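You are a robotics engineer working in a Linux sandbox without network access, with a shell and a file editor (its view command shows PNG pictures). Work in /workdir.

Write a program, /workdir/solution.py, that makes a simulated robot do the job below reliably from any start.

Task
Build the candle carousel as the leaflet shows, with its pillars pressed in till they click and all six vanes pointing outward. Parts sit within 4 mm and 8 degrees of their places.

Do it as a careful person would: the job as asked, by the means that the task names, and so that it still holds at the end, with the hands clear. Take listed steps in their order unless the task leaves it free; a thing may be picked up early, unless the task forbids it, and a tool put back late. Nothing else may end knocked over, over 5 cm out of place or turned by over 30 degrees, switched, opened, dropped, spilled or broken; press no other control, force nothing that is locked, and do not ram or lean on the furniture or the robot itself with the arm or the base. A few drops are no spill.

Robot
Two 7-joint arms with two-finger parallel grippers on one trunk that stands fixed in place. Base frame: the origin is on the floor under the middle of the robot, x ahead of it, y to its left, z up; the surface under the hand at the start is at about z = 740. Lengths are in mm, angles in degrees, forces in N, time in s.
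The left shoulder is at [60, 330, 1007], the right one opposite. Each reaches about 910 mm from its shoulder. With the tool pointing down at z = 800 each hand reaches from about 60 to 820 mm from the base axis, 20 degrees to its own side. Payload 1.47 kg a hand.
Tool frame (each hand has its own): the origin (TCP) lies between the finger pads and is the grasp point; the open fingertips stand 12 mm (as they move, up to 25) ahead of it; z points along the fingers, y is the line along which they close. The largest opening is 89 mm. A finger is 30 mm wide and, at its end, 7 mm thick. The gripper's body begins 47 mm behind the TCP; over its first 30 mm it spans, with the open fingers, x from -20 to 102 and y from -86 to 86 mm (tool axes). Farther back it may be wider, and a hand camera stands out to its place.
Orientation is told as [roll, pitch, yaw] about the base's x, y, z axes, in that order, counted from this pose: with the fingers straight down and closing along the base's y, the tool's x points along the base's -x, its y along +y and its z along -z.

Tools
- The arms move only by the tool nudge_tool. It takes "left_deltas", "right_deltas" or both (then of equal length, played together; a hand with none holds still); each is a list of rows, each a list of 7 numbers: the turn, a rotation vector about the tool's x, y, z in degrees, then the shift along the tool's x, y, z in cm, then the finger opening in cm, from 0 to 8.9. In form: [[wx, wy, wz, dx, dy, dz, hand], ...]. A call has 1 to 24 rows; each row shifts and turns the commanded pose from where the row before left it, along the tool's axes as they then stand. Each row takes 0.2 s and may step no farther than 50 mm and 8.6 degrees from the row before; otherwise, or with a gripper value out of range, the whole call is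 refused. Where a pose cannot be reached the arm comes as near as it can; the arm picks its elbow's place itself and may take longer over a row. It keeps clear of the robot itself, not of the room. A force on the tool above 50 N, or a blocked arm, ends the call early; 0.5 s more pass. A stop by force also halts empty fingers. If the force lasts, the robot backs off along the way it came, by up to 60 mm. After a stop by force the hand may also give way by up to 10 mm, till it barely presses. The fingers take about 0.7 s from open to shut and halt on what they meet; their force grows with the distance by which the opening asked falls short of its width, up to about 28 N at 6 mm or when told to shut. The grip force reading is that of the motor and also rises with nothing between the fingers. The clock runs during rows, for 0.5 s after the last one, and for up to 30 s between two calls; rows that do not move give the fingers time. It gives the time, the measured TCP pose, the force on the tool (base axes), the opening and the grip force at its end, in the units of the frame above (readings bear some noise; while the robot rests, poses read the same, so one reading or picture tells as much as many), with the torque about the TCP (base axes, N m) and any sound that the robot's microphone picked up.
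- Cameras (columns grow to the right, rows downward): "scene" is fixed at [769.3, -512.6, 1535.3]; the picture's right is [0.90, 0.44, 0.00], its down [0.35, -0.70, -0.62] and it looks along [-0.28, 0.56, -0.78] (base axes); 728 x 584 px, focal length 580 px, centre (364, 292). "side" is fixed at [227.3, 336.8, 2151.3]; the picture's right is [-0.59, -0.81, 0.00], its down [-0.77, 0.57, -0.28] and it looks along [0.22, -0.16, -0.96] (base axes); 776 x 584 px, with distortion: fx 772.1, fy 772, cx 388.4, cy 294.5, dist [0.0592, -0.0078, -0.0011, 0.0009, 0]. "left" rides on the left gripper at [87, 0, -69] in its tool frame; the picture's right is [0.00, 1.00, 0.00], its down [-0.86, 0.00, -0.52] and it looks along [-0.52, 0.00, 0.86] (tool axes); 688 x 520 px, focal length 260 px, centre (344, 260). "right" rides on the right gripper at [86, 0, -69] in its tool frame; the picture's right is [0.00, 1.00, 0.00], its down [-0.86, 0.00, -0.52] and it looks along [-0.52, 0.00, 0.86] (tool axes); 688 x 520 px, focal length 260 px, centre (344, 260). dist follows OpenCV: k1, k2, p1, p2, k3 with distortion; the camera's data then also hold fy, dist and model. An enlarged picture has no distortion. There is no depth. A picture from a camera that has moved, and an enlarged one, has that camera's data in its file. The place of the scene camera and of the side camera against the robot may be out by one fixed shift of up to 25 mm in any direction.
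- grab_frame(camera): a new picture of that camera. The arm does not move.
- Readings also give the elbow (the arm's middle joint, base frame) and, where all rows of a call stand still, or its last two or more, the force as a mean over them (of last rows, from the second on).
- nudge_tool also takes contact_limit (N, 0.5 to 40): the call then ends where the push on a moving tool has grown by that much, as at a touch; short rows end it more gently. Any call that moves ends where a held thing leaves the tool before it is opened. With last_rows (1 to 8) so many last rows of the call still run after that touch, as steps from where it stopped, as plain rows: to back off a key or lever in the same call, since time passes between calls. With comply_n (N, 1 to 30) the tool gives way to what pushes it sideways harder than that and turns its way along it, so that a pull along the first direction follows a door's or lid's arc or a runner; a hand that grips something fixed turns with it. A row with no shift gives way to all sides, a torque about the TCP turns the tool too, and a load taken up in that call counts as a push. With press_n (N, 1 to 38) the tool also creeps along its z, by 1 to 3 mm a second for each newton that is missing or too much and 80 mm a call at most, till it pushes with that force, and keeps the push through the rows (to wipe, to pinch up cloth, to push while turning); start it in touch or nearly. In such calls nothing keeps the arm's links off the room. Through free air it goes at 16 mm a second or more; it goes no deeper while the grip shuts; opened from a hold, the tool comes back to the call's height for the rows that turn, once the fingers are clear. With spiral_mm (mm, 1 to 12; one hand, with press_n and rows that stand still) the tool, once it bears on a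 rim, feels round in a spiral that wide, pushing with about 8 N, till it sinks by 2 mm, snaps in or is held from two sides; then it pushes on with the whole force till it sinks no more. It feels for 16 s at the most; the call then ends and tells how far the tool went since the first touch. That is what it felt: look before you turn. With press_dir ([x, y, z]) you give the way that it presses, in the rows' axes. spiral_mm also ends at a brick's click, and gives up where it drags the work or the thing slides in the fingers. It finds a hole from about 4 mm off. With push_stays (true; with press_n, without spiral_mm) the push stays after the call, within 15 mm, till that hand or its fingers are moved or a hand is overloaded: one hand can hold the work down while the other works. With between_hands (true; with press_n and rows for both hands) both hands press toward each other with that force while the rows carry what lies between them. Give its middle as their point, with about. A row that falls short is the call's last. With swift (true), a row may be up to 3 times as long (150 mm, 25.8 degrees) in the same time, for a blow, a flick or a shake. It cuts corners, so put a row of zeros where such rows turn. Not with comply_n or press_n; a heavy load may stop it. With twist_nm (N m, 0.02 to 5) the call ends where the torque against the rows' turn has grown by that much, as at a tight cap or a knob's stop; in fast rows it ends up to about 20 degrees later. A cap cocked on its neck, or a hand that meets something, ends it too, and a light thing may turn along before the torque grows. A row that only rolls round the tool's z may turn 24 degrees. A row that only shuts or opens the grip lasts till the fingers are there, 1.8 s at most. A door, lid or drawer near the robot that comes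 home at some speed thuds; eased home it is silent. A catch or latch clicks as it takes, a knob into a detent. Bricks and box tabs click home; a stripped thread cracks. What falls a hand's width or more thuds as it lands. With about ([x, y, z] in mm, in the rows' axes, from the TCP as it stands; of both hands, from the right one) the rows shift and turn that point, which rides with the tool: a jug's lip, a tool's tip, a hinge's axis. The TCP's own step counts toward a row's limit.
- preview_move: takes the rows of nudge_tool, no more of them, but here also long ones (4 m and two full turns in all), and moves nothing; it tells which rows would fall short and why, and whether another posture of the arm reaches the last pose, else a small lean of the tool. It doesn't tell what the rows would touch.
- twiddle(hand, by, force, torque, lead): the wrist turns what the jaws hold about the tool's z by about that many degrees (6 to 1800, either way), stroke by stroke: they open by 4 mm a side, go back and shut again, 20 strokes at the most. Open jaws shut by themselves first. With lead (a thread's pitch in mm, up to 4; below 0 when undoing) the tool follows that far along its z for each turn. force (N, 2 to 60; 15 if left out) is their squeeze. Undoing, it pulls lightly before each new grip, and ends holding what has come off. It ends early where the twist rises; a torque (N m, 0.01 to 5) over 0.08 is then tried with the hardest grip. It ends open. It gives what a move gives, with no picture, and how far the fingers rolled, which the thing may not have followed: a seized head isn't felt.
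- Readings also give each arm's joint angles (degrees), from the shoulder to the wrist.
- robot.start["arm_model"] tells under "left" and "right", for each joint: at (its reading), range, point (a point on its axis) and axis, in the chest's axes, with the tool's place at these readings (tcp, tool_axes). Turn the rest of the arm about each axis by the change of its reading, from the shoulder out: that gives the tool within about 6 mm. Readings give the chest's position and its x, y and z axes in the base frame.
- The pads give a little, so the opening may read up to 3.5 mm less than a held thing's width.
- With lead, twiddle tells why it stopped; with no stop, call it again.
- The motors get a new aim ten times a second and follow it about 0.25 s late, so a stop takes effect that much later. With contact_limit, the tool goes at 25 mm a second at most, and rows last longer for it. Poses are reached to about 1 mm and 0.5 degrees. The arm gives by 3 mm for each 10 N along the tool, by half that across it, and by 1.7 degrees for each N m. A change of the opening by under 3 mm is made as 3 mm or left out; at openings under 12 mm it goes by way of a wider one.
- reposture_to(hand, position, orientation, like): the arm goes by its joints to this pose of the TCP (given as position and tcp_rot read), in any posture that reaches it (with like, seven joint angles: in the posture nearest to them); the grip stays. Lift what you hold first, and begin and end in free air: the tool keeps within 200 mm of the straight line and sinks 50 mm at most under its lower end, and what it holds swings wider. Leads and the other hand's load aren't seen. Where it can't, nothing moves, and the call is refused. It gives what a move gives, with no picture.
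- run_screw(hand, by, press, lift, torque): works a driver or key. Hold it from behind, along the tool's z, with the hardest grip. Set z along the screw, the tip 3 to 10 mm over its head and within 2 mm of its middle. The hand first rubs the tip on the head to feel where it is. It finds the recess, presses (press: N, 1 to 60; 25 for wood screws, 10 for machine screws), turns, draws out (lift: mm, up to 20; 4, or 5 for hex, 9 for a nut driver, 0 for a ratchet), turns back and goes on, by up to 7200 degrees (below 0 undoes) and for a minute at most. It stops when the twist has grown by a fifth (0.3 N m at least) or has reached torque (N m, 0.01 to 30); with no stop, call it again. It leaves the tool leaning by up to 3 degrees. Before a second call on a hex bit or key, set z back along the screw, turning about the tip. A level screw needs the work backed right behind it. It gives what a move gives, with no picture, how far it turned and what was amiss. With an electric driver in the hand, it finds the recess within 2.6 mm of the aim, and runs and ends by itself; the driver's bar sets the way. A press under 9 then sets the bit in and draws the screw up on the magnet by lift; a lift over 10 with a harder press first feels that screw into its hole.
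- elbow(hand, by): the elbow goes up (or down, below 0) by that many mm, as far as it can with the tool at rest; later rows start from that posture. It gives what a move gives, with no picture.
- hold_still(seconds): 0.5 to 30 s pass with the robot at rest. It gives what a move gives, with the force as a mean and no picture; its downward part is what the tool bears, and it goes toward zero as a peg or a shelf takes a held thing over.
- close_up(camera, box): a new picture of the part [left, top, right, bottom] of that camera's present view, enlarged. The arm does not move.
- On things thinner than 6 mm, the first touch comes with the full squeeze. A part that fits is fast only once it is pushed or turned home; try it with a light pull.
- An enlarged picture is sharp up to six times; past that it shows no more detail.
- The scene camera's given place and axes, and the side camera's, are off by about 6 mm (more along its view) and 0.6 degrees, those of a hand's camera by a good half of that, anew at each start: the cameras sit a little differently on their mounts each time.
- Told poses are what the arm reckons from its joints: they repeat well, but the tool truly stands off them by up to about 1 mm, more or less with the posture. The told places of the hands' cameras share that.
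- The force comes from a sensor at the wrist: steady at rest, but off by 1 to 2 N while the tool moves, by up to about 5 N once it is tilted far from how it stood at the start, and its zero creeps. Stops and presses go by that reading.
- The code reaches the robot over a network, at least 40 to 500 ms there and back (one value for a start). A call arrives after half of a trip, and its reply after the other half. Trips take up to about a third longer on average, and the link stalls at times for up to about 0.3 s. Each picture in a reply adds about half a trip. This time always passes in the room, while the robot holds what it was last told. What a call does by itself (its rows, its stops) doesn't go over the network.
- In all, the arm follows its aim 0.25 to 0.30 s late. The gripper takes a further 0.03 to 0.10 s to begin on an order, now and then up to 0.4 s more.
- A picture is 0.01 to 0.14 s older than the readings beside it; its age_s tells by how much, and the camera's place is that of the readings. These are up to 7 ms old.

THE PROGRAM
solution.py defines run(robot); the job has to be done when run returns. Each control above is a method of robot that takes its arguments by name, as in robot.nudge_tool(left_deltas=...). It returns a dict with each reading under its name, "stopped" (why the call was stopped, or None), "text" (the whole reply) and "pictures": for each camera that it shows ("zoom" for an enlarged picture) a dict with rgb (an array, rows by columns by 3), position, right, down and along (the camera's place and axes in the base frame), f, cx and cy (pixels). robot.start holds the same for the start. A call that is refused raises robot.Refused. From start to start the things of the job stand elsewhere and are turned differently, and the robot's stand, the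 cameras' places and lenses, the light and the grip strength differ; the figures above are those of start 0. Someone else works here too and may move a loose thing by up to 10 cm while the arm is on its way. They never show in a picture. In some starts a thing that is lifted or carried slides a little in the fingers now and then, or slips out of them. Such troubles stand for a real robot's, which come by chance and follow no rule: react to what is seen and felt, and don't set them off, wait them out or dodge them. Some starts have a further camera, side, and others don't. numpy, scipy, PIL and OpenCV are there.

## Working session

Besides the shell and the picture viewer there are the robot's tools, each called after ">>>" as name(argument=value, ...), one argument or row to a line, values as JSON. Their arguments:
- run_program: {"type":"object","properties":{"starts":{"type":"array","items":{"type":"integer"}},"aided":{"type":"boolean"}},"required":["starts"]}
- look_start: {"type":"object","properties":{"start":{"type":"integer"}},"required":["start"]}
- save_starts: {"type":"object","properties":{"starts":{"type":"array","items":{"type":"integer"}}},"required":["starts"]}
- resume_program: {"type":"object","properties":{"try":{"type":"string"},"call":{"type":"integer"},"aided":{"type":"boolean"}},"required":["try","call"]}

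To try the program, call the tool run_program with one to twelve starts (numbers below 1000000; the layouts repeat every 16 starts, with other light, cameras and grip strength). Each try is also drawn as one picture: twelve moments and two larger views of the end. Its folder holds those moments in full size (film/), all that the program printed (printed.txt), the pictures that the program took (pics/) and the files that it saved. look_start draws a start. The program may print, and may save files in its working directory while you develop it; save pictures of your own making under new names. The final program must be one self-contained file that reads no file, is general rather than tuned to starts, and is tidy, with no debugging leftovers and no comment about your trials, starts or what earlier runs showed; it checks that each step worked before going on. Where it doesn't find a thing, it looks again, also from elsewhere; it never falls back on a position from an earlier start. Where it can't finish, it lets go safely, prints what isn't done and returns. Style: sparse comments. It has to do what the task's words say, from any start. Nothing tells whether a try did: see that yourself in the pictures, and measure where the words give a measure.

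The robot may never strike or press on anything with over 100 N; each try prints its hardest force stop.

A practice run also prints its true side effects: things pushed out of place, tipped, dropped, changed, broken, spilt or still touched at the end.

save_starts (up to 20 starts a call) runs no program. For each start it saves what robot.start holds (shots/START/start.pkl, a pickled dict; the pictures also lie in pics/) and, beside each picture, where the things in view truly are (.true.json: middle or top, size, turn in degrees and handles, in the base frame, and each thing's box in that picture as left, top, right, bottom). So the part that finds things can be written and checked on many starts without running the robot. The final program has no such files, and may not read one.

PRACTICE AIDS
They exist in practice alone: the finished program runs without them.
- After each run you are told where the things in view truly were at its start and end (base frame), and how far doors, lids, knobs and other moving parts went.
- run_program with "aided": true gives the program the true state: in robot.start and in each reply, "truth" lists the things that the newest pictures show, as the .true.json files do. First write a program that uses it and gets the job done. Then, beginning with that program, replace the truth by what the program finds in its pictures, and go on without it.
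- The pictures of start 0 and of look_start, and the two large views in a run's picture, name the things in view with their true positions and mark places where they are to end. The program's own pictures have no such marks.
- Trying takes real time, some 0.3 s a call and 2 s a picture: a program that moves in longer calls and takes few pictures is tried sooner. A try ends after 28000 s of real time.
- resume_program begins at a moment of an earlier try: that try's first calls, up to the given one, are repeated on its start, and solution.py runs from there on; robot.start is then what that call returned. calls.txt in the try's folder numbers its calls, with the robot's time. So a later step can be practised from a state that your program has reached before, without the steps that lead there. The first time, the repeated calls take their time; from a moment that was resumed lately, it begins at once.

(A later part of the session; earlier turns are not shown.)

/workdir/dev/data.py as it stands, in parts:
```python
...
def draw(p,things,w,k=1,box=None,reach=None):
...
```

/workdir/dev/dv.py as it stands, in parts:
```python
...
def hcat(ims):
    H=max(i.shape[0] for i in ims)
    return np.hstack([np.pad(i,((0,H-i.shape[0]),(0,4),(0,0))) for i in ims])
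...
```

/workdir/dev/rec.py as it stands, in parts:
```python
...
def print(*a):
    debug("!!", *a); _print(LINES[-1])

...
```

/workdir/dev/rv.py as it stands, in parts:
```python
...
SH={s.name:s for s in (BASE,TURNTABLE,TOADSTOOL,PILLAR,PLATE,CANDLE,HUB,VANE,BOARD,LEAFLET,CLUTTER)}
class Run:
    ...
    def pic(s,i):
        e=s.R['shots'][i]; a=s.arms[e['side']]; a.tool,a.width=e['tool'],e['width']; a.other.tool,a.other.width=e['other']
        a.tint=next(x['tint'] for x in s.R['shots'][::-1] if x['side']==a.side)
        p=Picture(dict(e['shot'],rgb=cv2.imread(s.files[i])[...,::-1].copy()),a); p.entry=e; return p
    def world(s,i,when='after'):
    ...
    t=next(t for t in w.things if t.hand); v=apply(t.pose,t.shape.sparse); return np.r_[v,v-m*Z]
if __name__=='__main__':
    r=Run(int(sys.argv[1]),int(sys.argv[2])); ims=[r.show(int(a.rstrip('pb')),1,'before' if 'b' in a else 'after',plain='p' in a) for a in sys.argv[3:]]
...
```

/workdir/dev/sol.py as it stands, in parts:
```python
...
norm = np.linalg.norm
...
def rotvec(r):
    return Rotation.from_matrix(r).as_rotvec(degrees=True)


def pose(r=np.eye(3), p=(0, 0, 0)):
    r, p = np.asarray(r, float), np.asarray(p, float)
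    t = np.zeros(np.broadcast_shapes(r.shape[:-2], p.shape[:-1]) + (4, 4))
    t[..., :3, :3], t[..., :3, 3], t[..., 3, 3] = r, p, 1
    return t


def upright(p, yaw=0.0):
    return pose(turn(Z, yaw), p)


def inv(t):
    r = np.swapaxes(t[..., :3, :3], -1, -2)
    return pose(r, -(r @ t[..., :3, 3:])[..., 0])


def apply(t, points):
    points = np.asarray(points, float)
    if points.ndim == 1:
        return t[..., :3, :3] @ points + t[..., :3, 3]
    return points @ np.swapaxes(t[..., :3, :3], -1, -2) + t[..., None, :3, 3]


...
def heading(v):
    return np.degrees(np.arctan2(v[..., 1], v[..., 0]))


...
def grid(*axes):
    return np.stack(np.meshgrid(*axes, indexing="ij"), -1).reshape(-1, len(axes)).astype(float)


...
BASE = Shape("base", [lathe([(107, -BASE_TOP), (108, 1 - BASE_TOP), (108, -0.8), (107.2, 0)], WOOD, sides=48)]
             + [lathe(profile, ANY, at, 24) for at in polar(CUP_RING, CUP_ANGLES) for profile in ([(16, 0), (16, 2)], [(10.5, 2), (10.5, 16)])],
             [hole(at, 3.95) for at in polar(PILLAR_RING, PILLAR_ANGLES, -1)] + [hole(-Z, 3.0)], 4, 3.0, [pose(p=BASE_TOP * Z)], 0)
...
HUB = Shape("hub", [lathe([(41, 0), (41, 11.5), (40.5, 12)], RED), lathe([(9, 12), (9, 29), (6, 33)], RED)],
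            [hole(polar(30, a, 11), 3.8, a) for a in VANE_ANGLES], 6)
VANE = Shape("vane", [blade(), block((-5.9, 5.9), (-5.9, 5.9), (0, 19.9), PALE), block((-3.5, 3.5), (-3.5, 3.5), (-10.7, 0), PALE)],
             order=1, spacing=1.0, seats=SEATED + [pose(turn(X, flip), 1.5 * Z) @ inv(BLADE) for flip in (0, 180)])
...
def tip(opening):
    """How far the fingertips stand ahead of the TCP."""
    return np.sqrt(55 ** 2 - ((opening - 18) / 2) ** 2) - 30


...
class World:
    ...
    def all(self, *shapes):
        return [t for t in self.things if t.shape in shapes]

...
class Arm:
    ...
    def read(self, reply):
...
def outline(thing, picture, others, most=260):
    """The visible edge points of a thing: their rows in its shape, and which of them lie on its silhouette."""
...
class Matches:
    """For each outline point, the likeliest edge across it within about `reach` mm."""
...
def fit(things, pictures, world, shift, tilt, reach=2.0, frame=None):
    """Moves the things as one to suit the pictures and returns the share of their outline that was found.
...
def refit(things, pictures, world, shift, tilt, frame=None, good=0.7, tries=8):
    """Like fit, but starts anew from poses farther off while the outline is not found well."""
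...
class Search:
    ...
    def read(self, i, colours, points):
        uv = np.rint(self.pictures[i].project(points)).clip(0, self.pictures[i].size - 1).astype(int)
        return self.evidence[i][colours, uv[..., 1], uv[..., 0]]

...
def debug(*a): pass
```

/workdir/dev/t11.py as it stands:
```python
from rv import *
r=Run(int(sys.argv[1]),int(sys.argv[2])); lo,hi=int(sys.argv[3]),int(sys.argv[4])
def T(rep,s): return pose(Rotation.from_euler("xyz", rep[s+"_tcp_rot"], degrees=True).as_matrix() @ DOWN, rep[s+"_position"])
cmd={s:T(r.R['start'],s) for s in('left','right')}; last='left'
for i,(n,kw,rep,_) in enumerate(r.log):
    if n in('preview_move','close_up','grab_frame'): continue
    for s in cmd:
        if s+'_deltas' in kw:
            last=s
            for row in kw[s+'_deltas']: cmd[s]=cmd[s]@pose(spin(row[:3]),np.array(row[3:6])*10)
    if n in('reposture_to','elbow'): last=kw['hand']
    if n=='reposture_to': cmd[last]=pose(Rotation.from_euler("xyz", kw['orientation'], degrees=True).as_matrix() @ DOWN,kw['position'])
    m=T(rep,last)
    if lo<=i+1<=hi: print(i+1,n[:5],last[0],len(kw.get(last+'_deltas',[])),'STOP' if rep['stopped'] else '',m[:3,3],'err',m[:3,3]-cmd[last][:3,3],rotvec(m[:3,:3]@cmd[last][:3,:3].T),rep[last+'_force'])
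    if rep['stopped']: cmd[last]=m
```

View /workdir/runs/015_start2/film.png

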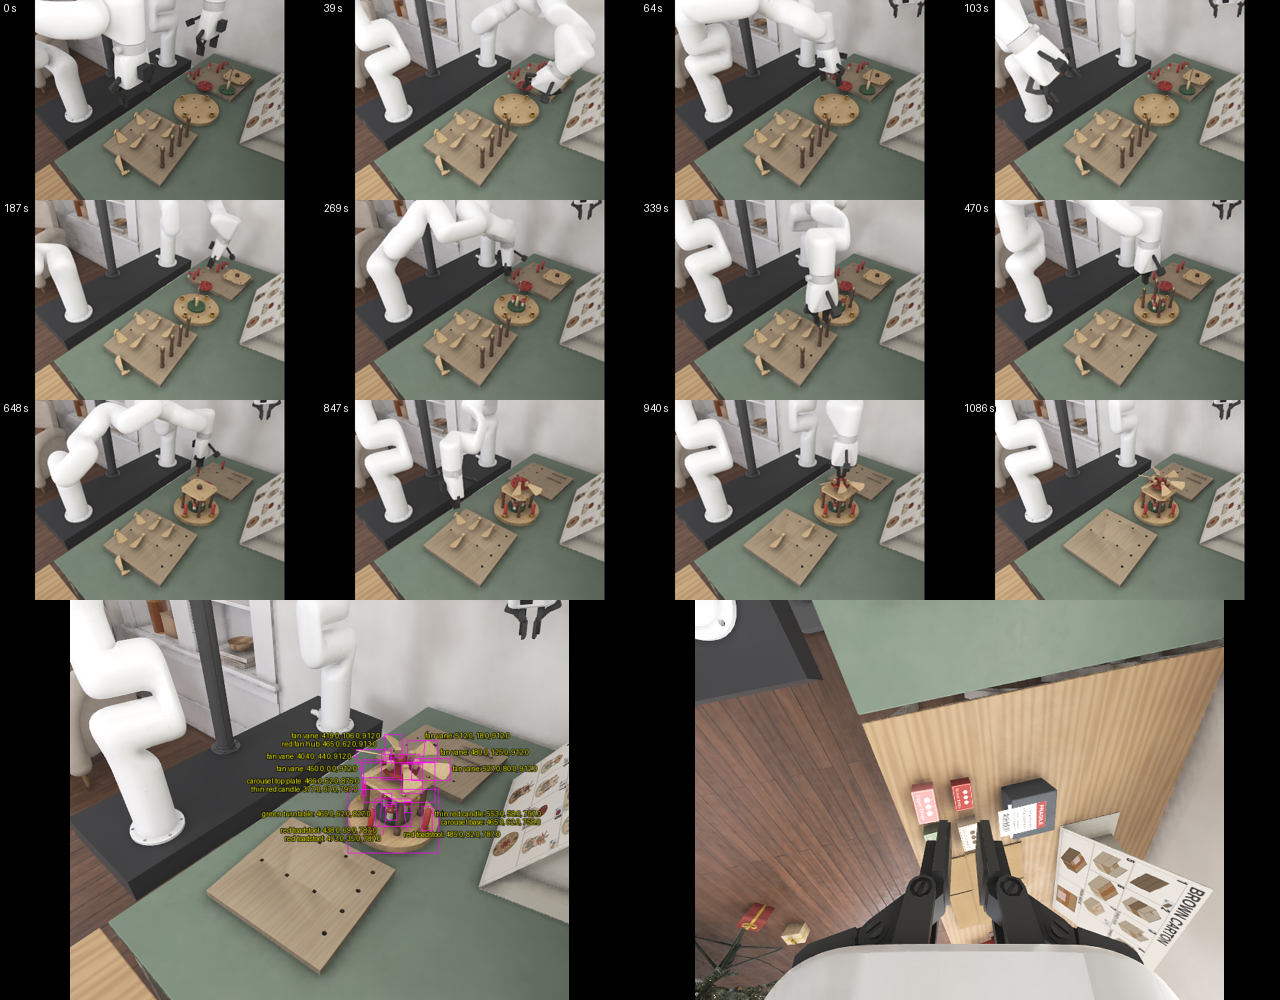

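```bash
cd /workdir; F='carousel|turntable 0|close F'; sed -n '/PLAN candle/,$p' runs/015_start2/debug.txt | grep -v -E "$F" | cut -c8-130 | sed 's/  */ /g'
```

```text
c306 p48 PLAN candle left 1.09 13.80 [ 383. 417. 804. -2. 7. -158.] False
c311 p49 pick candle 0.89 [-0.2 -1.5 0. ] [-0.6 -0.2 0.1]
c313 p49 width 14.10 [ 0.1 -0.2 0.1]
c314 p49 seating left 0.70
c318 p50 held 0.80 [-0.2 0.4 -0.5] [ 0.2 -0.6 0. ]
c321 p50 down 0 False -4.88 [ 0. 0. -0.1] [0. 0. 0.] [ -1.1 -0.2 -17.9]
c325 p51 check 0.70 [ 0. -0.1 0.1] [-0.4 0.6 -0. ]
c325 p51 PLAN candle right 1.43 13.80 [317. 259. 813. -0. 0. 150.] False
c333 p52 pick candle 0.88 [ 0.8 -0.2 -0.2] [0.5 0.4 0. ]
c335 p52 width 14.10 [-0.3 0.6 -0.1]
c336 p52 seating right 1.14
c341 p53 held 0.82 [-0.1 0.1 0.7] [ 0.2 0.5 -0. ]
c344 p53 down 0 True -3.08 [-0.2 0.4 0.3] [0. 0. 0.] [ -0. 0.1 -16.1]
c348 p54 check 0.81 [-0.1 -0.1 -1. ] [-0.1 0.2 0. ]
c348 p54 PLAN candle right 1.96 13.80 [313. 309. 813. 0. -1. 177.] False
c353 p55 pick candle 0.90 [ 0.7 -0.8 -0.2] [-0.4 0.6 0.6]
c355 p55 width 14.10 [-0.5 0.7 0.3]
c356 p55 seating right 1.06
c362 p56 held 0.81 [-0.6 -0.1 0.3] [ 0.5 -1.1 -0. ]
c365 p56 down 0 True 10.16 [ 0.5 -0.3 -0.5] [0. 0. 0.] [ 0.6 -0.2 -2.8]
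c366 p56 on -3.04 [-0.8 -1.7 3.9]
c370 p57 check 0.84 [-0. -0. -1.3] [0.1 0.4 0.1]
c370 p57 PLAN candle left 1.04 13.80 [ 385. 474. 807. -1. 7. -175.] False
c376 p58 pick candle 0.89 [-0.2 -0.3 -0.2] [ 0.2 0.5 -0.6]
c378 p58 width 14.10 [ 0. -0.1 -0.3]
c379 p58 seating left 0.83
c383 p59 held 0.77 [-0.1 -0.3 0.5] [ 0.5 -0.1 -0.2]
c386 p59 down 0 True 10.40 [-0.3 -0.1 0. ] [0. 0. 0.] [ 0.4 -0.2 -2.6]
c387 p59 on -3.49 [-1.9 -0.1 4.3]
c391 p60 check 0.72 [-0. 0.1 0.1] [-0.5 1.4 0. ]
c391 p60 PLAN hub left 1.16 18.00 [ 406. 239. 797. -1. 7. -166.] False
c395 p61 pick hub 0.71 [ 0. 0.2 -0.1] [-0.1 -0.1 0.5]
c397 p61 width 17.70 [ 0.4 0.4 -0.1]
c398 p61 seating left 0.58
c403 p62 held 0.74 [-0.5 -0.1 0.9] [0.2 0.5 0. ]
c407 p62 down 0 True 5.25 [0.3 0. 0.3] [0. 0. 0.] [ 0.3 -0.2 -11.7]
c408 p62 on 5.27 [0.2 0. 0.2]
c412 p63 hub 0.35 [-0.3 -0.3 0.2] [ 0. -0.6 0.3]
c412 p63 check 0.63 [0. 0.1 2.9] [-0.9 2.2 -0. ]
c412 p63 PLAN vane right 12.95 12.00 [ 461. -417. 770. 64. -17. -115.] False
c419 p64 pick vane 0.83 [-0.5 0.4 0.2] [-0.1 -0.4 -1. ]
c421 p64 width 12.00 [-0.4 0.3 -0.1]
c422 p64 seating right 3.42
c428 p65 hub 0.48 [ 0.2 -0.5 0.7] [0.4 0.3 0.2]
c428 p65 held 0.78 [0.2 0.1 0.3] [-0.1 0.6 -0.6]
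c431 p66 hub 0.47 [ 0.1 -0.8 1. ] [ 0.2 0.3 -1.8]
c431 p66 held 0.78 [-0.3 -0.2 0.3] [ 0.1 -0.1 0. ]
c434 p66 down 0 True 0.66 [-0.4 0.4 0.4] [0. 0. 0.] [ -0. 0.1 -10. ]
c438 p67 hub 0.19 [ 0.2 -0.1 0.2] [0.2 0.3 4.8]
c438 p67 check 0.64 [3.1 0.9 2.1] [ 3.6 8.3 -4.7]
c438 p67 PLAN vane left 6.32 12.00 [ 298. -292. 790. -1. 0. -104.] False
c445 p68 pick vane 0.84 [-1. 1.9 0.2] [ 0.6 0.9 -0.9]
c447 p68 width 12.00 [ 0.2 -0.2 -0.1]
c448 p68 seating left 4.05
c453 p69 hub 0.27 [-0.8 -0.9 0.3] [-0.1 -0.1 -3.4]
c453 p69 held 0.78 [ 1.8 0.1 -0.1] [-1.2 -4.6 0.9]
c456 p69 down 0 True 7.93 [ 0.3 0. -0.4] [0. 0. 0.] [ 0.9 -0.4 -2.8]
c457 p69 on 3.16 [ 0.3 -0.5 1.5]
c461 p70 hub 0.18 [ 0. -0.2 0.1] [-0.1 -0.2 53. ]
c461 p70 check 0.21 [-0.2 2.1 5.9] [-0.3 -5.6 7.8]
c461 p70 PLAN vane left 6.32 12.00 [ 285. -164. 790. -0. 1. -112.] False
c465 p71 pick vane 0.88 [-0.9 1.4 0.1] [ 0.9 0.6 -0.7]
c467 p71 width 12.00 [ 0.4 -0.1 -0.1]
c468 p71 seating left 3.26
c472 p72 hub 0.26 [-0.3 0.2 0. ] [ 0.2 -0.1 -44.6]
c472 p72 held 0.77 [ 1.4 0. -0.1] [-0.6 -2.4 0.3]
c475 p73 hub 0.42 [-1. -0.1 0.2] [-1. -0.5 -1.5]
c475 p73 held 0.86 [0.3 0.1 0.1] [-0.2 -0.1 0.2]
c478 p73 down 0 True 5.27 [ 0.2 -0.5 0.2] [0. 0. 0.] [ 0.3 -0.6 -5.4]
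c479 p73 on 1.77 [-1.1 -1.2 8.6]
c483 p74 hub 0.19 [ 0.3 -0.2 0.1] [ 0.1 0.3 53. ]
c483 p74 check 0.69 [2.3 4.6 9. ] [3.1 0.4 8.4]
c483 p74 PLAN vane left 2.25 12.00 [ 395. -122. 792. 0. 1. -84.] False
c487 p75 pick vane 0.93 [-0.8 1.6 0.7] [1.3 1. 0. ]
c489 p75 width 12.30 [0.5 0.2 0. ]
c490 p75 seating left 1.23
c494 p76 hub 0.20 [-0.2 0.1 -0. ] [ 0. -0.5 -43.3]
c494 p76 held 0.82 [ 0.1 0.2 -0.3] [0.2 0.1 0.2]
c497 p77 hub 0.16 [-0.2 0. 0. ] [-0.4 -0.1 1.3]
c497 p77 held 0.79 [0.3 0.3 0.1] [-0.3 0.3 0.1]
c500 p77 down 0 True 14.12 [-0.1 0.3 1.6] [0. 0. 0.] [0.8 0.2 3.4]
c504 p77 down 1 True 13.91 [0.1 0.1 1.2] [-1. 0. 0.] [-0.3 0.3 3.2]
c508 p77 down 2 True 14.33 [-0.3 0.6 1.1] [ 3. -1.5 0. ] [ 2.6 -1.2 3.6]
c512 p77 down 3 True 11.01 [0.2 0.2 0.6] [1.5 2. 0. ] [1.2 2.4 0.3]
c516 p77 down 4 True 5.60 [ 0.1 -0.2 0.7] [1. 3. 0.] [ 1. 2.8 -5.1]
c517 p77 on 2.69 [0.2 0.1 1.5]
c521 p78 hub 0.19 [0.2 0.2 0.1] [-0.3 0.3 2.3]
c521 p78 check 0.47 [-1.3 -2.3 2.7] [ 2.9 9.7 -2.3]
c521 p78 PLAN vane left 5.90 12.00 [ 458. -118. 799. 3. -23. -174.] False
c525 p79 pick vane 0.86 [-0.7 1.2 0.2] [0.2 2.2 0.2]
c527 p79 width 12.00 [ 0.5 -0.1 -0.2]
c528 p79 seating left 3.01
c532 p80 hub 0.25 [-0.1 0.1 -0.1] [-0.4 0.5 -0.4]
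c532 p80 held 0.84 [0. 0. 0.5] [ 0.1 -0.4 0.2]
c535 p80 down 0 True 11.49 [ 0.4 -0.1 -0.4] [0. 0. 0.] [-0. -0. 0.8]
c539 p80 down 1 True 8.45 [ 0. 0. -0.5] [ 0.5 -1.5 0. ] [ 0. -1.7 -2.3]
c540 p80 on 4.25 [ 0.1 0.1 -0.4]
c544 p81 hub 0.51 [-0.2 0.3 0.5] [-1.2 -0.3 1.2]
c544 p81 check 0.81 [0.8 0.3 2.3] [0.3 0.7 1. ]
c544 p81 PLAN vane left 6.24 12.00 [ 401. -239. 799. 2. -22. 6.] False
c548 p82 pick vane 0.78 [-0.9 0.5 0.8] [1.8 0.3 0.4]
c550 p82 width 12.00 [ 0.5 0.4 -0.2]
c551 p82 seating left 3.71
c556 p83 hub 0.22 [ 0.3 0. -0.1] [-0. 0.1 12.3]
c556 p83 held 0.83 [-0.8 0. 0.5] [-0.5 0.1 0.1]
c559 p84 hub 0.21 [ 0.3 0.1 -0.1] [-0.6 -0.1 -0.6]
c559 p84 held 0.83 [ 0.3 -0. 0.1] [-0. 0.1 0. ]
c562 p84 down 0 True 12.95 [0.4 0.2 1.3] [0. 0. 0.] [0.6 0.1 2.3]
c566 p84 down 1 True 13.23 [0.1 0.3 0.9] [-1.5 0.5 0. ] [-1.6 0.5 2.5]
c570 p84 down 2 True 13.44 [0.4 0.5 0.7] [ 3. -1.5 0. ] [ 3.2 -0.9 2.8]
c574 p84 down 3 True 12.54 [0.3 0. 1.3] [1. 2. 0.] [1.5 2.7 1.9]
c578 p84 down 4 True 13.23 [0.5 0.6 0.8] [2.5 1.5 0. ] [3.1 1.7 2.6]
c582 p84 down 5 True 13.66 [0.4 0.7 1.2] [ 2.5 -3.5 0. ] [ 3.1 -3.8 3. ]
c586 p84 down 6 True 12.82 [0.3 0.2 0.8] [0. 2. 0.] [1. 3.1 2.1]
c588 p84 !! the vane did not go in
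c588 p84 seating left 3.38
c592 p85 hub 0.24 [ 0.2 -0.3 0. ] [-0.8 0.1 -5.7]
c592 p85 held 0.83 [-0.1 0. -0. ] [-0. -0.2 -0.2]
c595 p86 hub 0.22 [-0. 0.1 0.2] [-0.6 0.1 -0.1]
c595 p86 held 0.84 [-0.1 -0.1 0.1] [ 0. 0. -0.1]
c598 p86 down 0 True 13.42 [0.5 0.2 0.9] [0. 0. 0.] [ 0.1 -0.1 2.7]
c602 p86 down 1 True 13.45 [0.4 0.1 1.2] [ 2.5 -0.5 0. ] [ 2.3 -0.4 2.8]
c606 p86 down 2 True 12.92 [0.3 0.7 0.7] [ 4.5 -1.5 0. ] [ 4.8 -2. 2.3]
c610 p86 down 3 True 3.06 [0.3 0.4 0.9] [1. 2.5 0. ] [ 1.7 2. -7.6]
c611 p86 on 1.63 [0.1 0.3 2.4]
c615 p87 hub 0.27 [-0.1 -0. 0.6] [0.5 0.5 0.1]
c615 p87 check 0.80 [ 0.8 -0.1 6.6] [0.5 2.4 1.2]
```

```bash
cd /workdir && python dev/rv.py 15 2 61 62 63p 66p 83p 87p
```

```text
(no output)
```

View /workdir/v/a.png

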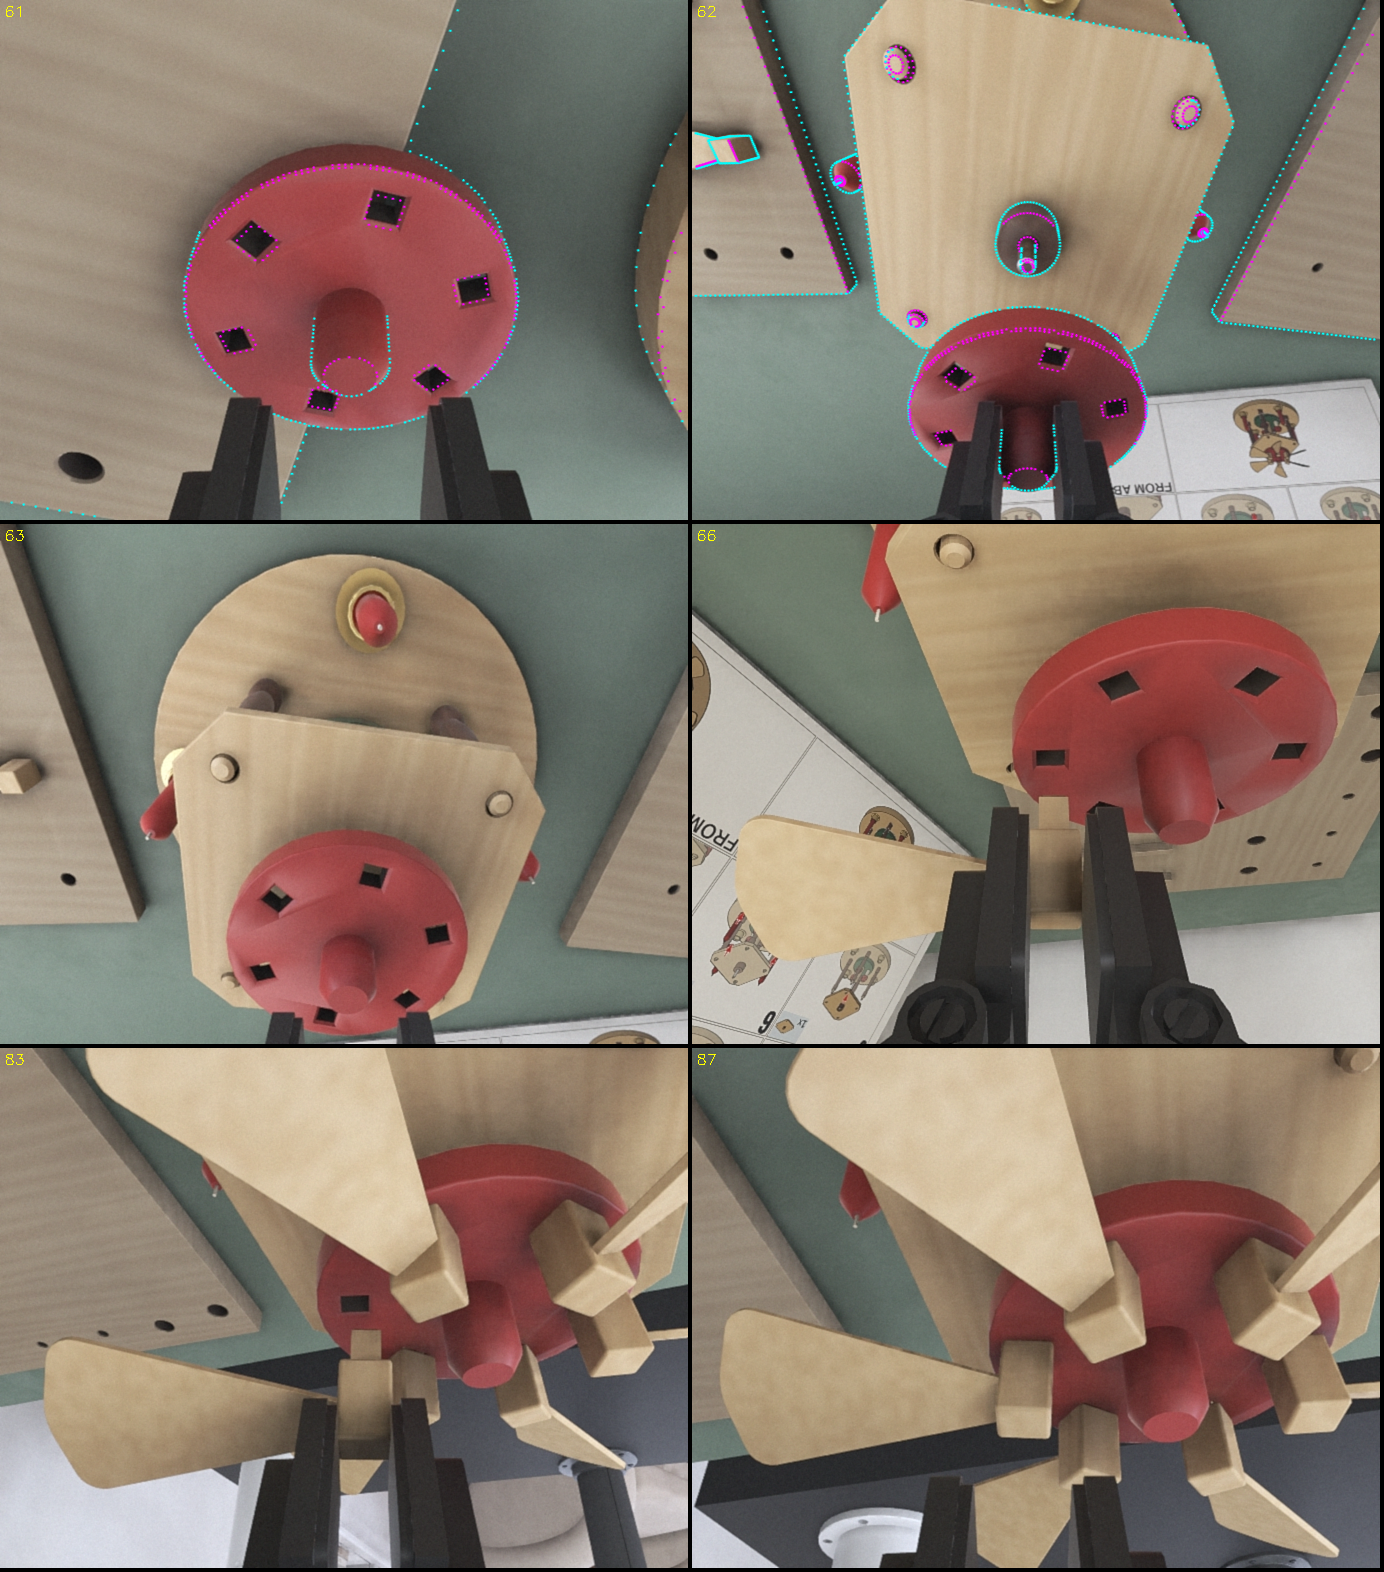

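```bash
cd /workdir/dev && cat > t13.py <<'E'
from rv import *
from collections import defaultdict
import re
def residuals(name,runs,kinds=('pick','held','check'),shift=1.5,tilt=1.5):
    acc=defaultdict(list); zs=[]
    for n,s in runs:
        r=Run(n,s); L=open(r.d+'/debug.txt').read().split('\n'); cur=None; seen=set()
        for l in L:
            f=l.split()
            if len(f)<4: continue
            if f[3]=='PLAN': cur=f[4]
            i=int(f[2][1:])
            if f[3] in kinds and cur and name.startswith(cur) and i not in seen:
                seen.add(i); p=r.pic(i); w=r.world(i); sh=SH[name]
                c=[t for t in w.things if t.shape is sh and (t.hand or f[3]!='held')]
                if not c: continue
                t=min(c,key=lambda t:norm(t.middle-apply(p.tool,[0,0,40])))
                q=refit([t],[p],w,shift,tilt,good=0.85,tries=4)
                if f[3]=='check': zs.append((inv(w.all(BASE)[0].pose)@t.pose)[2,3])
                if q<0.6: continue
                m=Matches(t,p,*outline(t,p,[o for o in w.things if o is not t],600),0.9)
                for loc,e,wt,rim,mo in zip(m.local,m.error,m.worth,m.rim,m.mouth):
                    if wt>0.3:
                        key=('mouth',round(loc[2])) if mo else (round(np.hypot(*loc[:2]),0) if sh is not VANE else (round(loc[0]/12)*12 if abs(loc[0])>6.1 else round(abs(loc[:2]).max())),round(loc[2]/ (1 if sh in(HUB,) else 4))*(1 if sh in (HUB,) else 4),'rim' if rim else 'crease')
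                        acc[key].append(e)
    print(name,'z',np.round(zs,1))
    print('; '.join('%s %.2f/%d'%(' '.join(str(k).replace('.0','')[:3] for k in key),np.median(v),len(v)) for key,v in sorted(acc.items(),key=lambda kv:str(kv[0])) if len(v)>25))
if __name__=='__main__':
    runs=[(15,2),(15,6),(15,10)]
    for name in sys.argv[1:]: residuals(name,runs,shift=3 if name=='hub' else 1.5)
E
python t13.py hub vane toadstool candle pillar; F='carousel|turntable 0|close F'; cd ..;  sed -n '/PLAN hub/,$p' runs/015_start6/debug.txt | grep -v -E "$F" | cut -c8-130 | sed 's/  */ /g' | head -28; grep -B14 -m1 "did not go" runs/015_start10/debug.txt | cut -c8-130 | sed 's/  */ /g'
```

```text
hub z [133.9 134.4]
mou 11 -0.24/484; 40 12 cre 0.20/702; 40 12 rim -0.03/93; 41 0 rim -0.19/297; 41 12 cre -0.09/250; 41 12 rim -0.08/479; 6 33 cre 0.15/110; 6 33 rim 0.30/29; 9 29 rim 0.00/92
vane z [146.9 143.5 151.3 142.4 147.1 149.3]
12 12 rim 0.02/62; 12 16 cre 0.14/185; 12 16 rim 0.04/154; 12 8 cre 0.07/87; 12 8 rim -0.02/268; 24 16 cre 0.16/185; 24 16 rim 0.01/282; 24 4 rim -0.03/88; 24 8 cre 0.04/111; 24 8 rim 0.02/225; 36 16 rim 0.03/210; 36 20 cre 0.09/198; 36 20 rim 0.08/129; 36 4 cre 0.08/80; 36 4 rim 0.01/282; 36 8 cre 0.04/50; 36 8 rim 0.04/95; 4 -12 rim 0.02/101; 4 -4 rim 0.10/65; 4 -8 rim 0.09/72; 48 20 cre 0.05/179; 48 20 rim 0.01/301; 48 4 cre 0.15/120; 48 4 rim -0.01/284; 6 0 rim 0.16/374; 6 12 rim 0.00/154; 6 16 rim -0.03/149; 6 20 cre -0.70/238; 6 20 rim -0.14/854; 6 4 rim 0.09/120; 6 8 rim 0.05/139; 60 0 rim -0.02/119; 60 20 cre -0.01/110; 60 20 rim -0.12/251; 60 24 cre 0.04/70; 60 24 rim -0.36/50; 60 4 cre 0.18/117; 60 4 rim -0.03/186; 72 12 cre 0.75/60; 72 12 rim 0.45/285; 72 16 cre 0.37/48; 72 16 rim 0.08/233; 72 20 cre -0.11/68; 72 20 rim -0.26/262; 72 4 rim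 -0.20/257; 72 8 rim 0.11/242
toadstool z [15.9 14.  14.8 14.3 13.5 14.3 14.9 12.7 13.6]
10 32 rim 0.12/394; 11 32 rim -0.00/52; 12 24 rim 0.03/1199; 12 28 rim -0.03/850; 3 -8 rim -0.03/29; 5 40 cre 0.56/195; 7 0 rim 0.01/688; 7 4 rim 0.31/71; 7 8 rim 0.34/31
candle z [-1.5  0.6  0.7  2.3  1.2  1.4  0.8 -0.1  0.4  0.6]
1 72 rim 0.05/142; 1 76 cre 0.22/262; 1 76 rim 0.11/214; 1 80 cre 0.17/202; 1 80 rim 0.04/213; 2 72 cre 0.04/687; 2 72 rim -0.06/167; 3 72 rim -0.16/48; 4 72 rim -0.30/48; 5 72 rim -0.37/48; 6 68 rim -0.56/92; 7 0 rim -0.01/215; 7 12 rim -0.04/92; 7 16 rim -0.02/175; 7 20 rim -0.03/139; 7 24 rim -0.08/213; 7 28 rim -0.13/211; 7 32 rim -0.08/140; 7 36 rim -0.05/206; 7 4 rim -0.12/60; 7 40 rim -0.03/196; 7 44 rim -0.03/124; 7 48 rim -0.02/185; 7 52 rim -0.01/180; 7 56 rim -0.00/180; 7 60 rim -0.00/120; 7 64 rim 0.01/180; 7 68 cre 0.47/178; 7 68 rim -0.48/328; 7 8 rim -0.12/90
pillar z [ 1.3 -0.1  0.6  0.5  0.5 -1.1  0.  -0.7  1.   0.6  0.4  0.7]
2 116 cre 0.09/408; 2 116 rim 0.04/40; 3 116 rim 0.07/35; 4 -12 rim -0.37/32; 4 104 rim 0.10/342; 4 108 rim 0.17/141; 4 112 rim 0.16/213; 4 116 cre 0.08/176; 4 116 rim 0.13/307; 5 84 rim 0.07/29; 6 20 rim 0.05/181; 6 24 rim 0.01/189; 6 28 rim 0.06/128; 6 32 rim 0.11/125; 6 60 rim 0.02/193; 6 64 rim 0.02/198; 6 68 rim 0.01/131; 6 72 rim 0.01/195; 6 76 rim 0.00/170; 6 80 rim 0.05/136; 6 88 rim 0.34/49; 7 32 rim 0.16/63; 7 36 rim 0.23/190; 7 40 rim 0.20/273; 7 44 rim -0.00/192; 7 48 rim 0.01/192; 7 52 rim 0.02/128; 7 56 rim 0.02/192; 8 0 rim -0.05/1018; 8 100 rim -0.17/151; 8 104 cre -0.02/745; 8 104 rim -0.04/626; 8 12 rim -0.10/186; 8 16 rim -0.18/512; 8 4 rim -0.17/165; 8 8 rim -0.11/177; 8 92 rim 0.08/512; 8 96 rim -0.19/137
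c390 p60 PLAN hub left 0.99 18.00 [460. 196. 796. 0. -0. 25.] False
c394 p61 pick hub 0.73 [-0.6 -1. -0.3] [0.1 0.7 0.6]
c396 p61 width 17.70 [-0.2 -0.2 0. ]
c397 p61 seating left 0.55
c401 p62 held 0.70 [-0.6 -1.2 0.6] [0.5 0.2 0.2]
c405 p62 down 0 True 4.98 [-0.1 -0.1 0.9] [0. 0. 0.] [ 0.6 0.2 -12. ]
c406 p62 on 4.98 [-0.3 -0.3 0.8]
c410 p63 hub 0.34 [0.3 0.3 0.1] [-0.2 0.4 -3.2]
c410 p63 check 0.71 [-0. -0.1 3.9] [ 0.6 -1.3 3. ]
c410 p63 PLAN vane right 11.96 2.00 [ 497. -491. 779. 30. 4. -179.] True
c417 p64 pick vane 0.87 [-0.7 1.1 -0.2] [-0.6 -0.5 -0.7]
c419 p64 width 2.00 [0.8 0.7 1.3]
c420 p64 seating right inf
c420 p64 handover 9.08
c425 p65 held 0.90 [-0.4 0.2 -0.2] [0.1 0.1 0.5]
c431 p66 take 0.84 [ 2.2 -1. -1.1] [ 0.3 -0.4 0.4]
c433 p66 width 13.30 [-0.4 -1.5 1. ]
c436 p66 seating left 1.65
c444 p67 hub 0.26 [-0.1 0.4 0.1] [-0.2 -0.1 -5.8]
c444 p67 held 0.79 [-0.5 -0.4 0.3] [ 0.2 -1.1 -0.8]
c447 p68 hub 0.24 [0. 0.1 0. ] [0. 0. 0.6]
c447 p68 held 0.83 [-0.4 -0.2 0.3] [ 0.2 -0.4 0.2]
c450 p68 down 0 True 14.13 [ 0. -0.2 2.3] [0. 0. 0.] [ 0.8 -0.5 3.4]
c454 p68 down 1 True 14.62 [ 0.2 -0.2 2.2] [-1. 0.5 0. ] [-0.7 -0.5 3.9]
c458 p68 down 2 True 13.84 [-0.5 0. 1.8] [ 3.5 -0.5 0. ] [ 4.4 -1.5 3.1]
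c462 p68 down 3 True 13.65 [ 0.2 -0.2 2.3] [3. 0.5 0. ] [4.3 0.1 2.9]
c466 p68 down 4 True 14.14 [ 0.1 -0.2 2.1] [2.5 0.5 0. ] [3.2 0.2 3.4]
c470 p68 down 5 True 13.94 [ 0.4 -0.3 2.2] [1.5 2. 0. ] [2.3 1.7 3.2]
c369 p57 down 0 True 9.55 [0.2 1.3 0.3] [0. 0. 0.] [-0.1 0.3 -3.5]
c370 p57 on 9.55 [-0.1 1.3 0.4]
c374 p57 down 1 True 9.48 [-0.1 1.4 0.6] [ 0. -1. 0.] [-0.1 -1.6 -3.5]
c375 p57 on 9.48 [-0.3 1.5 0.7]
c379 p57 down 2 True 9.55 [-0.3 1.4 0.9] [-0.5 -0.5 0. ] [-0.6 -0.1 -3.5]
c380 p57 on 9.44 [0. 1. 0.5]
c384 p57 down 3 True 9.43 [0. 1.2 0.6] [ 1. -0.5 0. ] [ 1. -0.9 -3.6]
c385 p57 on 9.43 [-0.6 1.5 0.7]
c389 p57 down 4 True 9.43 [0.2 1.3 0.6] [-1.5 -3. 0. ] [-1.5 -2.8 -3.6]
c390 p57 on 9.33 [-0.3 1.4 0.7]
c394 p57 down 5 True 9.42 [0.1 1.1 0.2] [ 1.5 -3.5 0. ] [ 1.8 -3.6 -3.6]
c395 p57 on 9.42 [-0.3 1.4 0.4]
c399 p57 down 6 True 9.58 [0.1 1.2 0.3] [-3. 0. 0.] [-3.4 -0.5 -3.4]
c400 p57 on 9.58 [0. 1.1 0.4]
c402 p57 !! the candle did not go in
```

```bash
cd /workdir && grep -B22 -m1 "did not go" runs/015_start10/debug.txt | head -9 | cut -c8-130 | sed 's/  */ /g'; python dev/rv.py 15 10 56 57 58 59; python dev/t11.py 15 10 365 371; cd dev; python - <<'E'
from rv import *
for s,ids in ((2,(63,65,66,69,72,73,76,77,80,83)),(6,(63,67,68,69))):
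    r=Run(15,s)
    for i in ids:
        p=r.pic(i); w=r.world(i); h=w.all(HUB)[0]; b=w.all(BASE)[0]
        h.pose=b.pose@upright([0,0,136],heading((inv(b.pose)@h.pose)[:3,0]))
        w.things=[t for t in w.things if t.parent is not h]
        q=refit([h],[p],w,(1.5,1.5,3),(1.5,1.5,4),h.pose,good=.75); d=inv(b.pose)@h.pose
        print(s,i,round(q,2),d[:3,3],d[:2,2]*57)
E
```

```text
c358 p55 width 14.00 [0.1 1.4 0.3]
c359 p55 seating left 0.69
c363 p56 carousel 0.73 [-0.4 0.6 -0.2] [-0.1 -0.1 -0.3]
c363 p56 turntable 0.42 [-0. -0. -0.1] [0. 0.3 1.1]
c363 p56 held 0.74 [-4.3 -0.8 3.7] [-0.1 -3.3 0.8]
c366 p57 carousel 0.80 [-0. -0.2 -0.1] [-0.1 -0.1 0.1]
c366 p57 turntable 0.51 [-0.1 -0. 0. ] [0.2 0.2 2.6]
c366 p57 held 0.81 [-0.3 0.1 0.4] [-0.1 -0.6 -0.1]
c369 p57 down 0 True 9.55 [0.2 1.3 0.3] [0. 0. 0.] [-0.1 0.3 -3.5]
365 hold_ l 0  [539.2 104.  857.5] err [ 0.26  0.28 -1.58] [ 0.1  -0.18  0.48] [-0.1, 1.5, -0.2]
367 nudge l 3  [539.3 103.9 849. ] err [ 0.43  0.17 -0.93] [-0.17 -0.1   0.15] [0.1, 1.6, 0.1]
368 hold_ l 0  [539.1 104.  848.9] err [ 0.23  0.27 -1.03] [-0.17 -0.1   0.15] [0.0, 1.5, 0.1]
369 nudge l 24 STOP [539.3 104.1 840.9] err [ 0.38  0.34 13.53] [-0.01  0.12  0.31] [0.2, 1.3, 0.3]
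370 nudge l 21 STOP [539.4 104.  840.9] err [ 0.1  -0.1  14.55] [0. 0. 0.] [-0.1, 1.3, 0.4]
371 nudge l 2  [539.1 104.  848.7] err [-0.3  -0.    0.35] [ 0.1  -0.01  0.  ] [-0.1, 1.1, 0.1]
2 63 0.73 [ -0.22  -0.11 134.7 ] [0.   0.03]
2 65 0.62 [ -0.34   1.75 131.66] [-0.84  0.24]
2 66 0.73 [  0.11   2.13 131.69] [-0.88  0.75]
2 69 0.65 [  0.62   0.03 135.13] [ 3.57 -0.05]
2 72 0.56 [  0.8    0.31 135.07] [ 4.35 -1.03]
2 73 0.56 [  0.21  -0.79 135.09] [ 4.2  -1.11]
2 76 0.45 [  0.78  -0.07 135.22] [ 0.88 -4.54]
2 77 0.43 [  0.15  -0.3  135.05] [ 0.56 -4.62]
2 80 0.45 [  0.18  -0.58 135.28] [ 2.93 -2.27]
2 83 0.35 [  2.14  -0.69 135.18] [-1.47 -3.59]
6 63 0.73 [  0.11   0.24 134.48] [-0.22 -0.3 ]
6 67 0.66 [ -1.13   0.52 134.63] [0.32 0.57]
6 68 0.63 [ -1.01   0.71 134.72] [0.31 0.54]
6 69 0.73 [  0.65   0.79 134.43] [0.51 0.  ]
```

View /workdir/v/a.png

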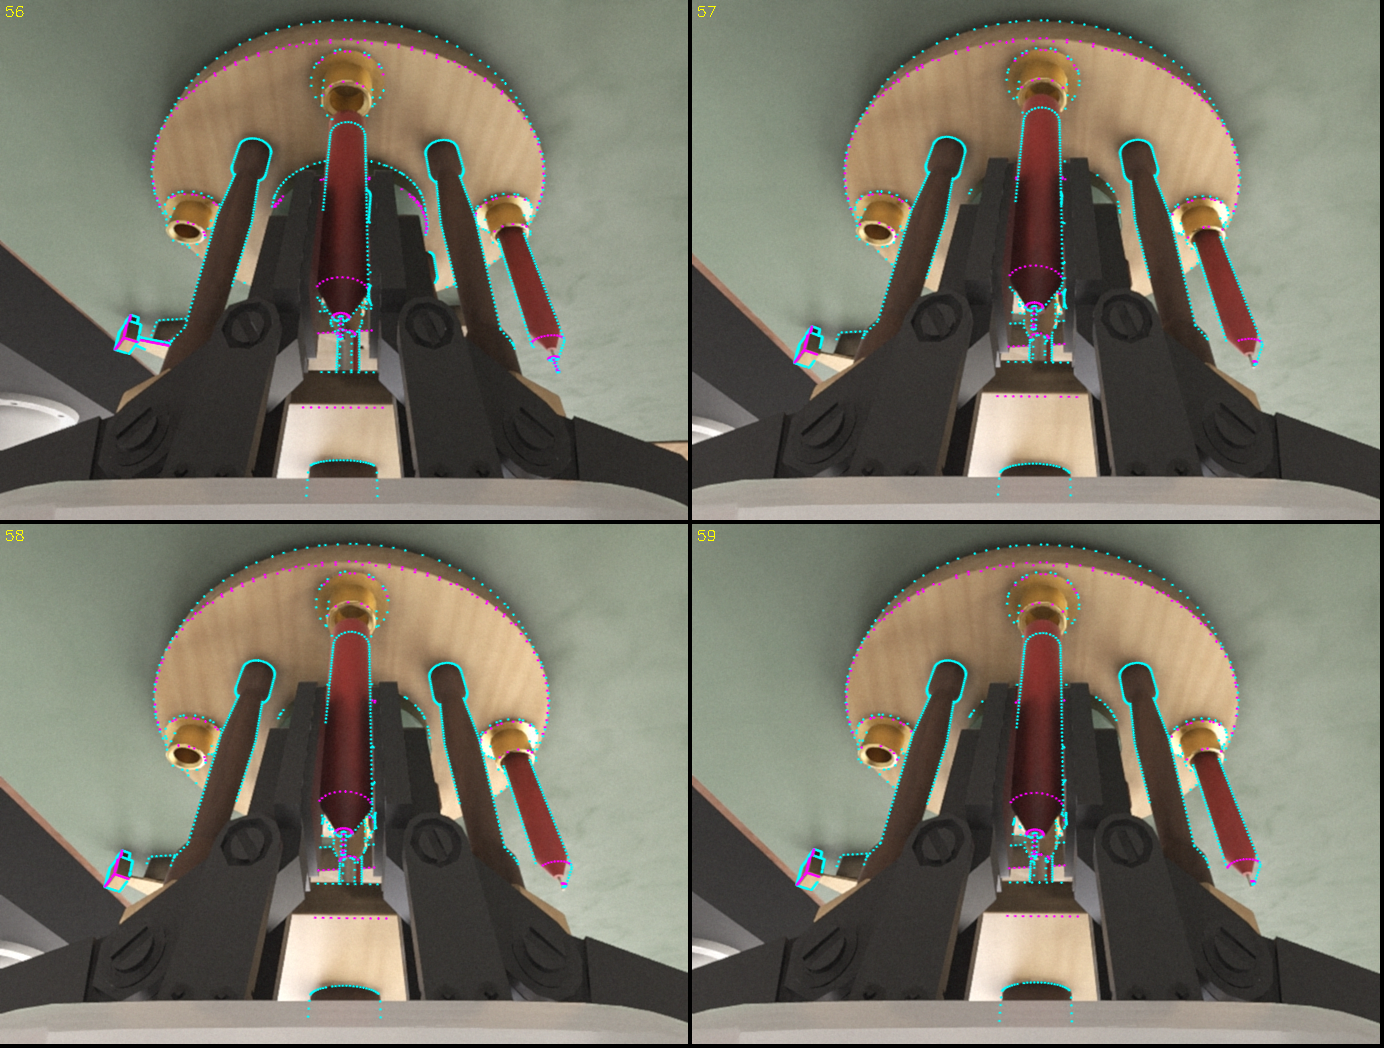

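```bash
cd /workdir/dev && python - <<'E'
from rv import *
ims=[]
for s,i in ((2,50),(2,53),(2,56),(2,59),(10,56)):
    r=Run(15,s); p=r.pic(i); w=r.world(i); t=next(t for t in w.things if t.hand)
    ims.append(draw(p,[t],w,520,apply(t.pose,grid((-12,12),(-12,12),(-8,82)))))
cv2.imwrite('../v/a.png',hcat(ims))
E
ls ../runs/006_start1/pics | wc -l
```

```text
186
```

View /workdir/v/a.png

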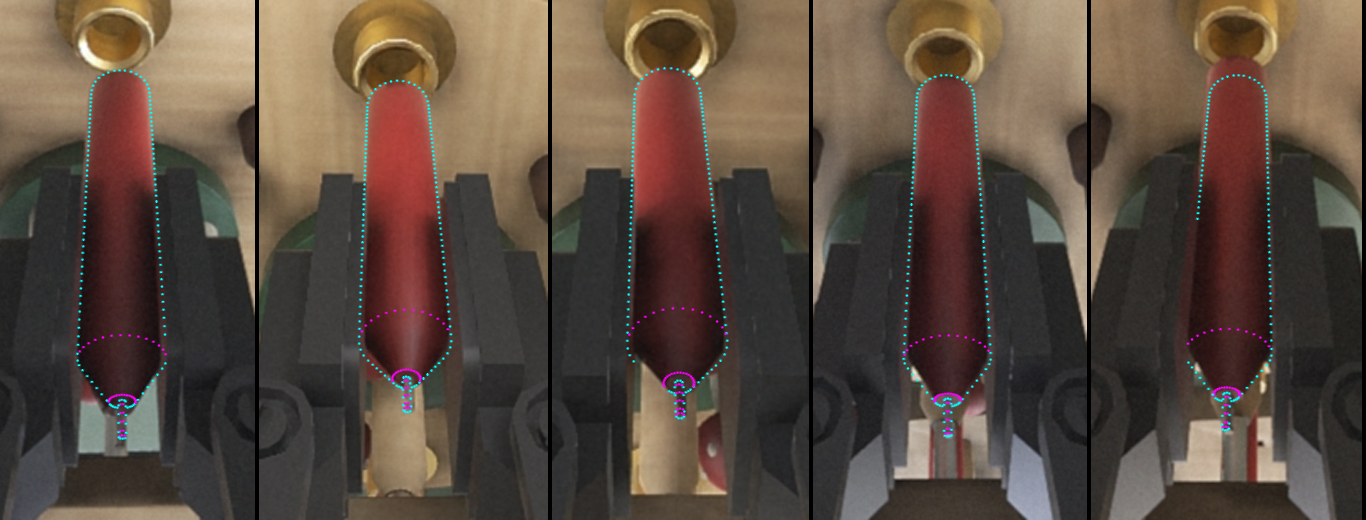

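```bash
cd /workdir/dev && python - <<'E'
from rv import *
r=Run(15,10); p=r.pic(56); ims=[]
w=r.world(56,'before'); t=next(t for t in w.things if t.hand); box=apply(t.pose,grid((-14,14),(-14,14),(-10,84)))
ims.append(draw(p,[],w,600,box)); ims.append(draw(p,[t],w,600,box)); a=t.hand; p0=t.pose
frame = pose(a.tool[:3, :3], a.tool[:3,3] + a.tool[:3, 2] * (tip(a.width) - 8))
for k in (1,2,4):
    t.pose=p0; q=fit([t],[p],w,np.array((1.2, 0.35, 1.2))*k, np.array((0.7, 2.5, 1.0))*k,2*k,frame); d=inv(frame)@t.pose@inv(p0)@frame; print(q,d[:3,3],rotvec(d[:3,:3]))
    ims.append(draw(p,[t],w,600,box))
cv2.imwrite('../v/a.png',hcat(ims))
E
```

```text
0.6561994183817957 [ 0.05 -0.06  0.65] [-0.28 -0.61  0.05]
0.7242057786590891 [-0.37 -0.23  2.15] [-0.53 -1.08  0.06]
0.8166955045427443 [-4.21 -0.77  5.06] [ 0.4   2.11 -0.31]
```

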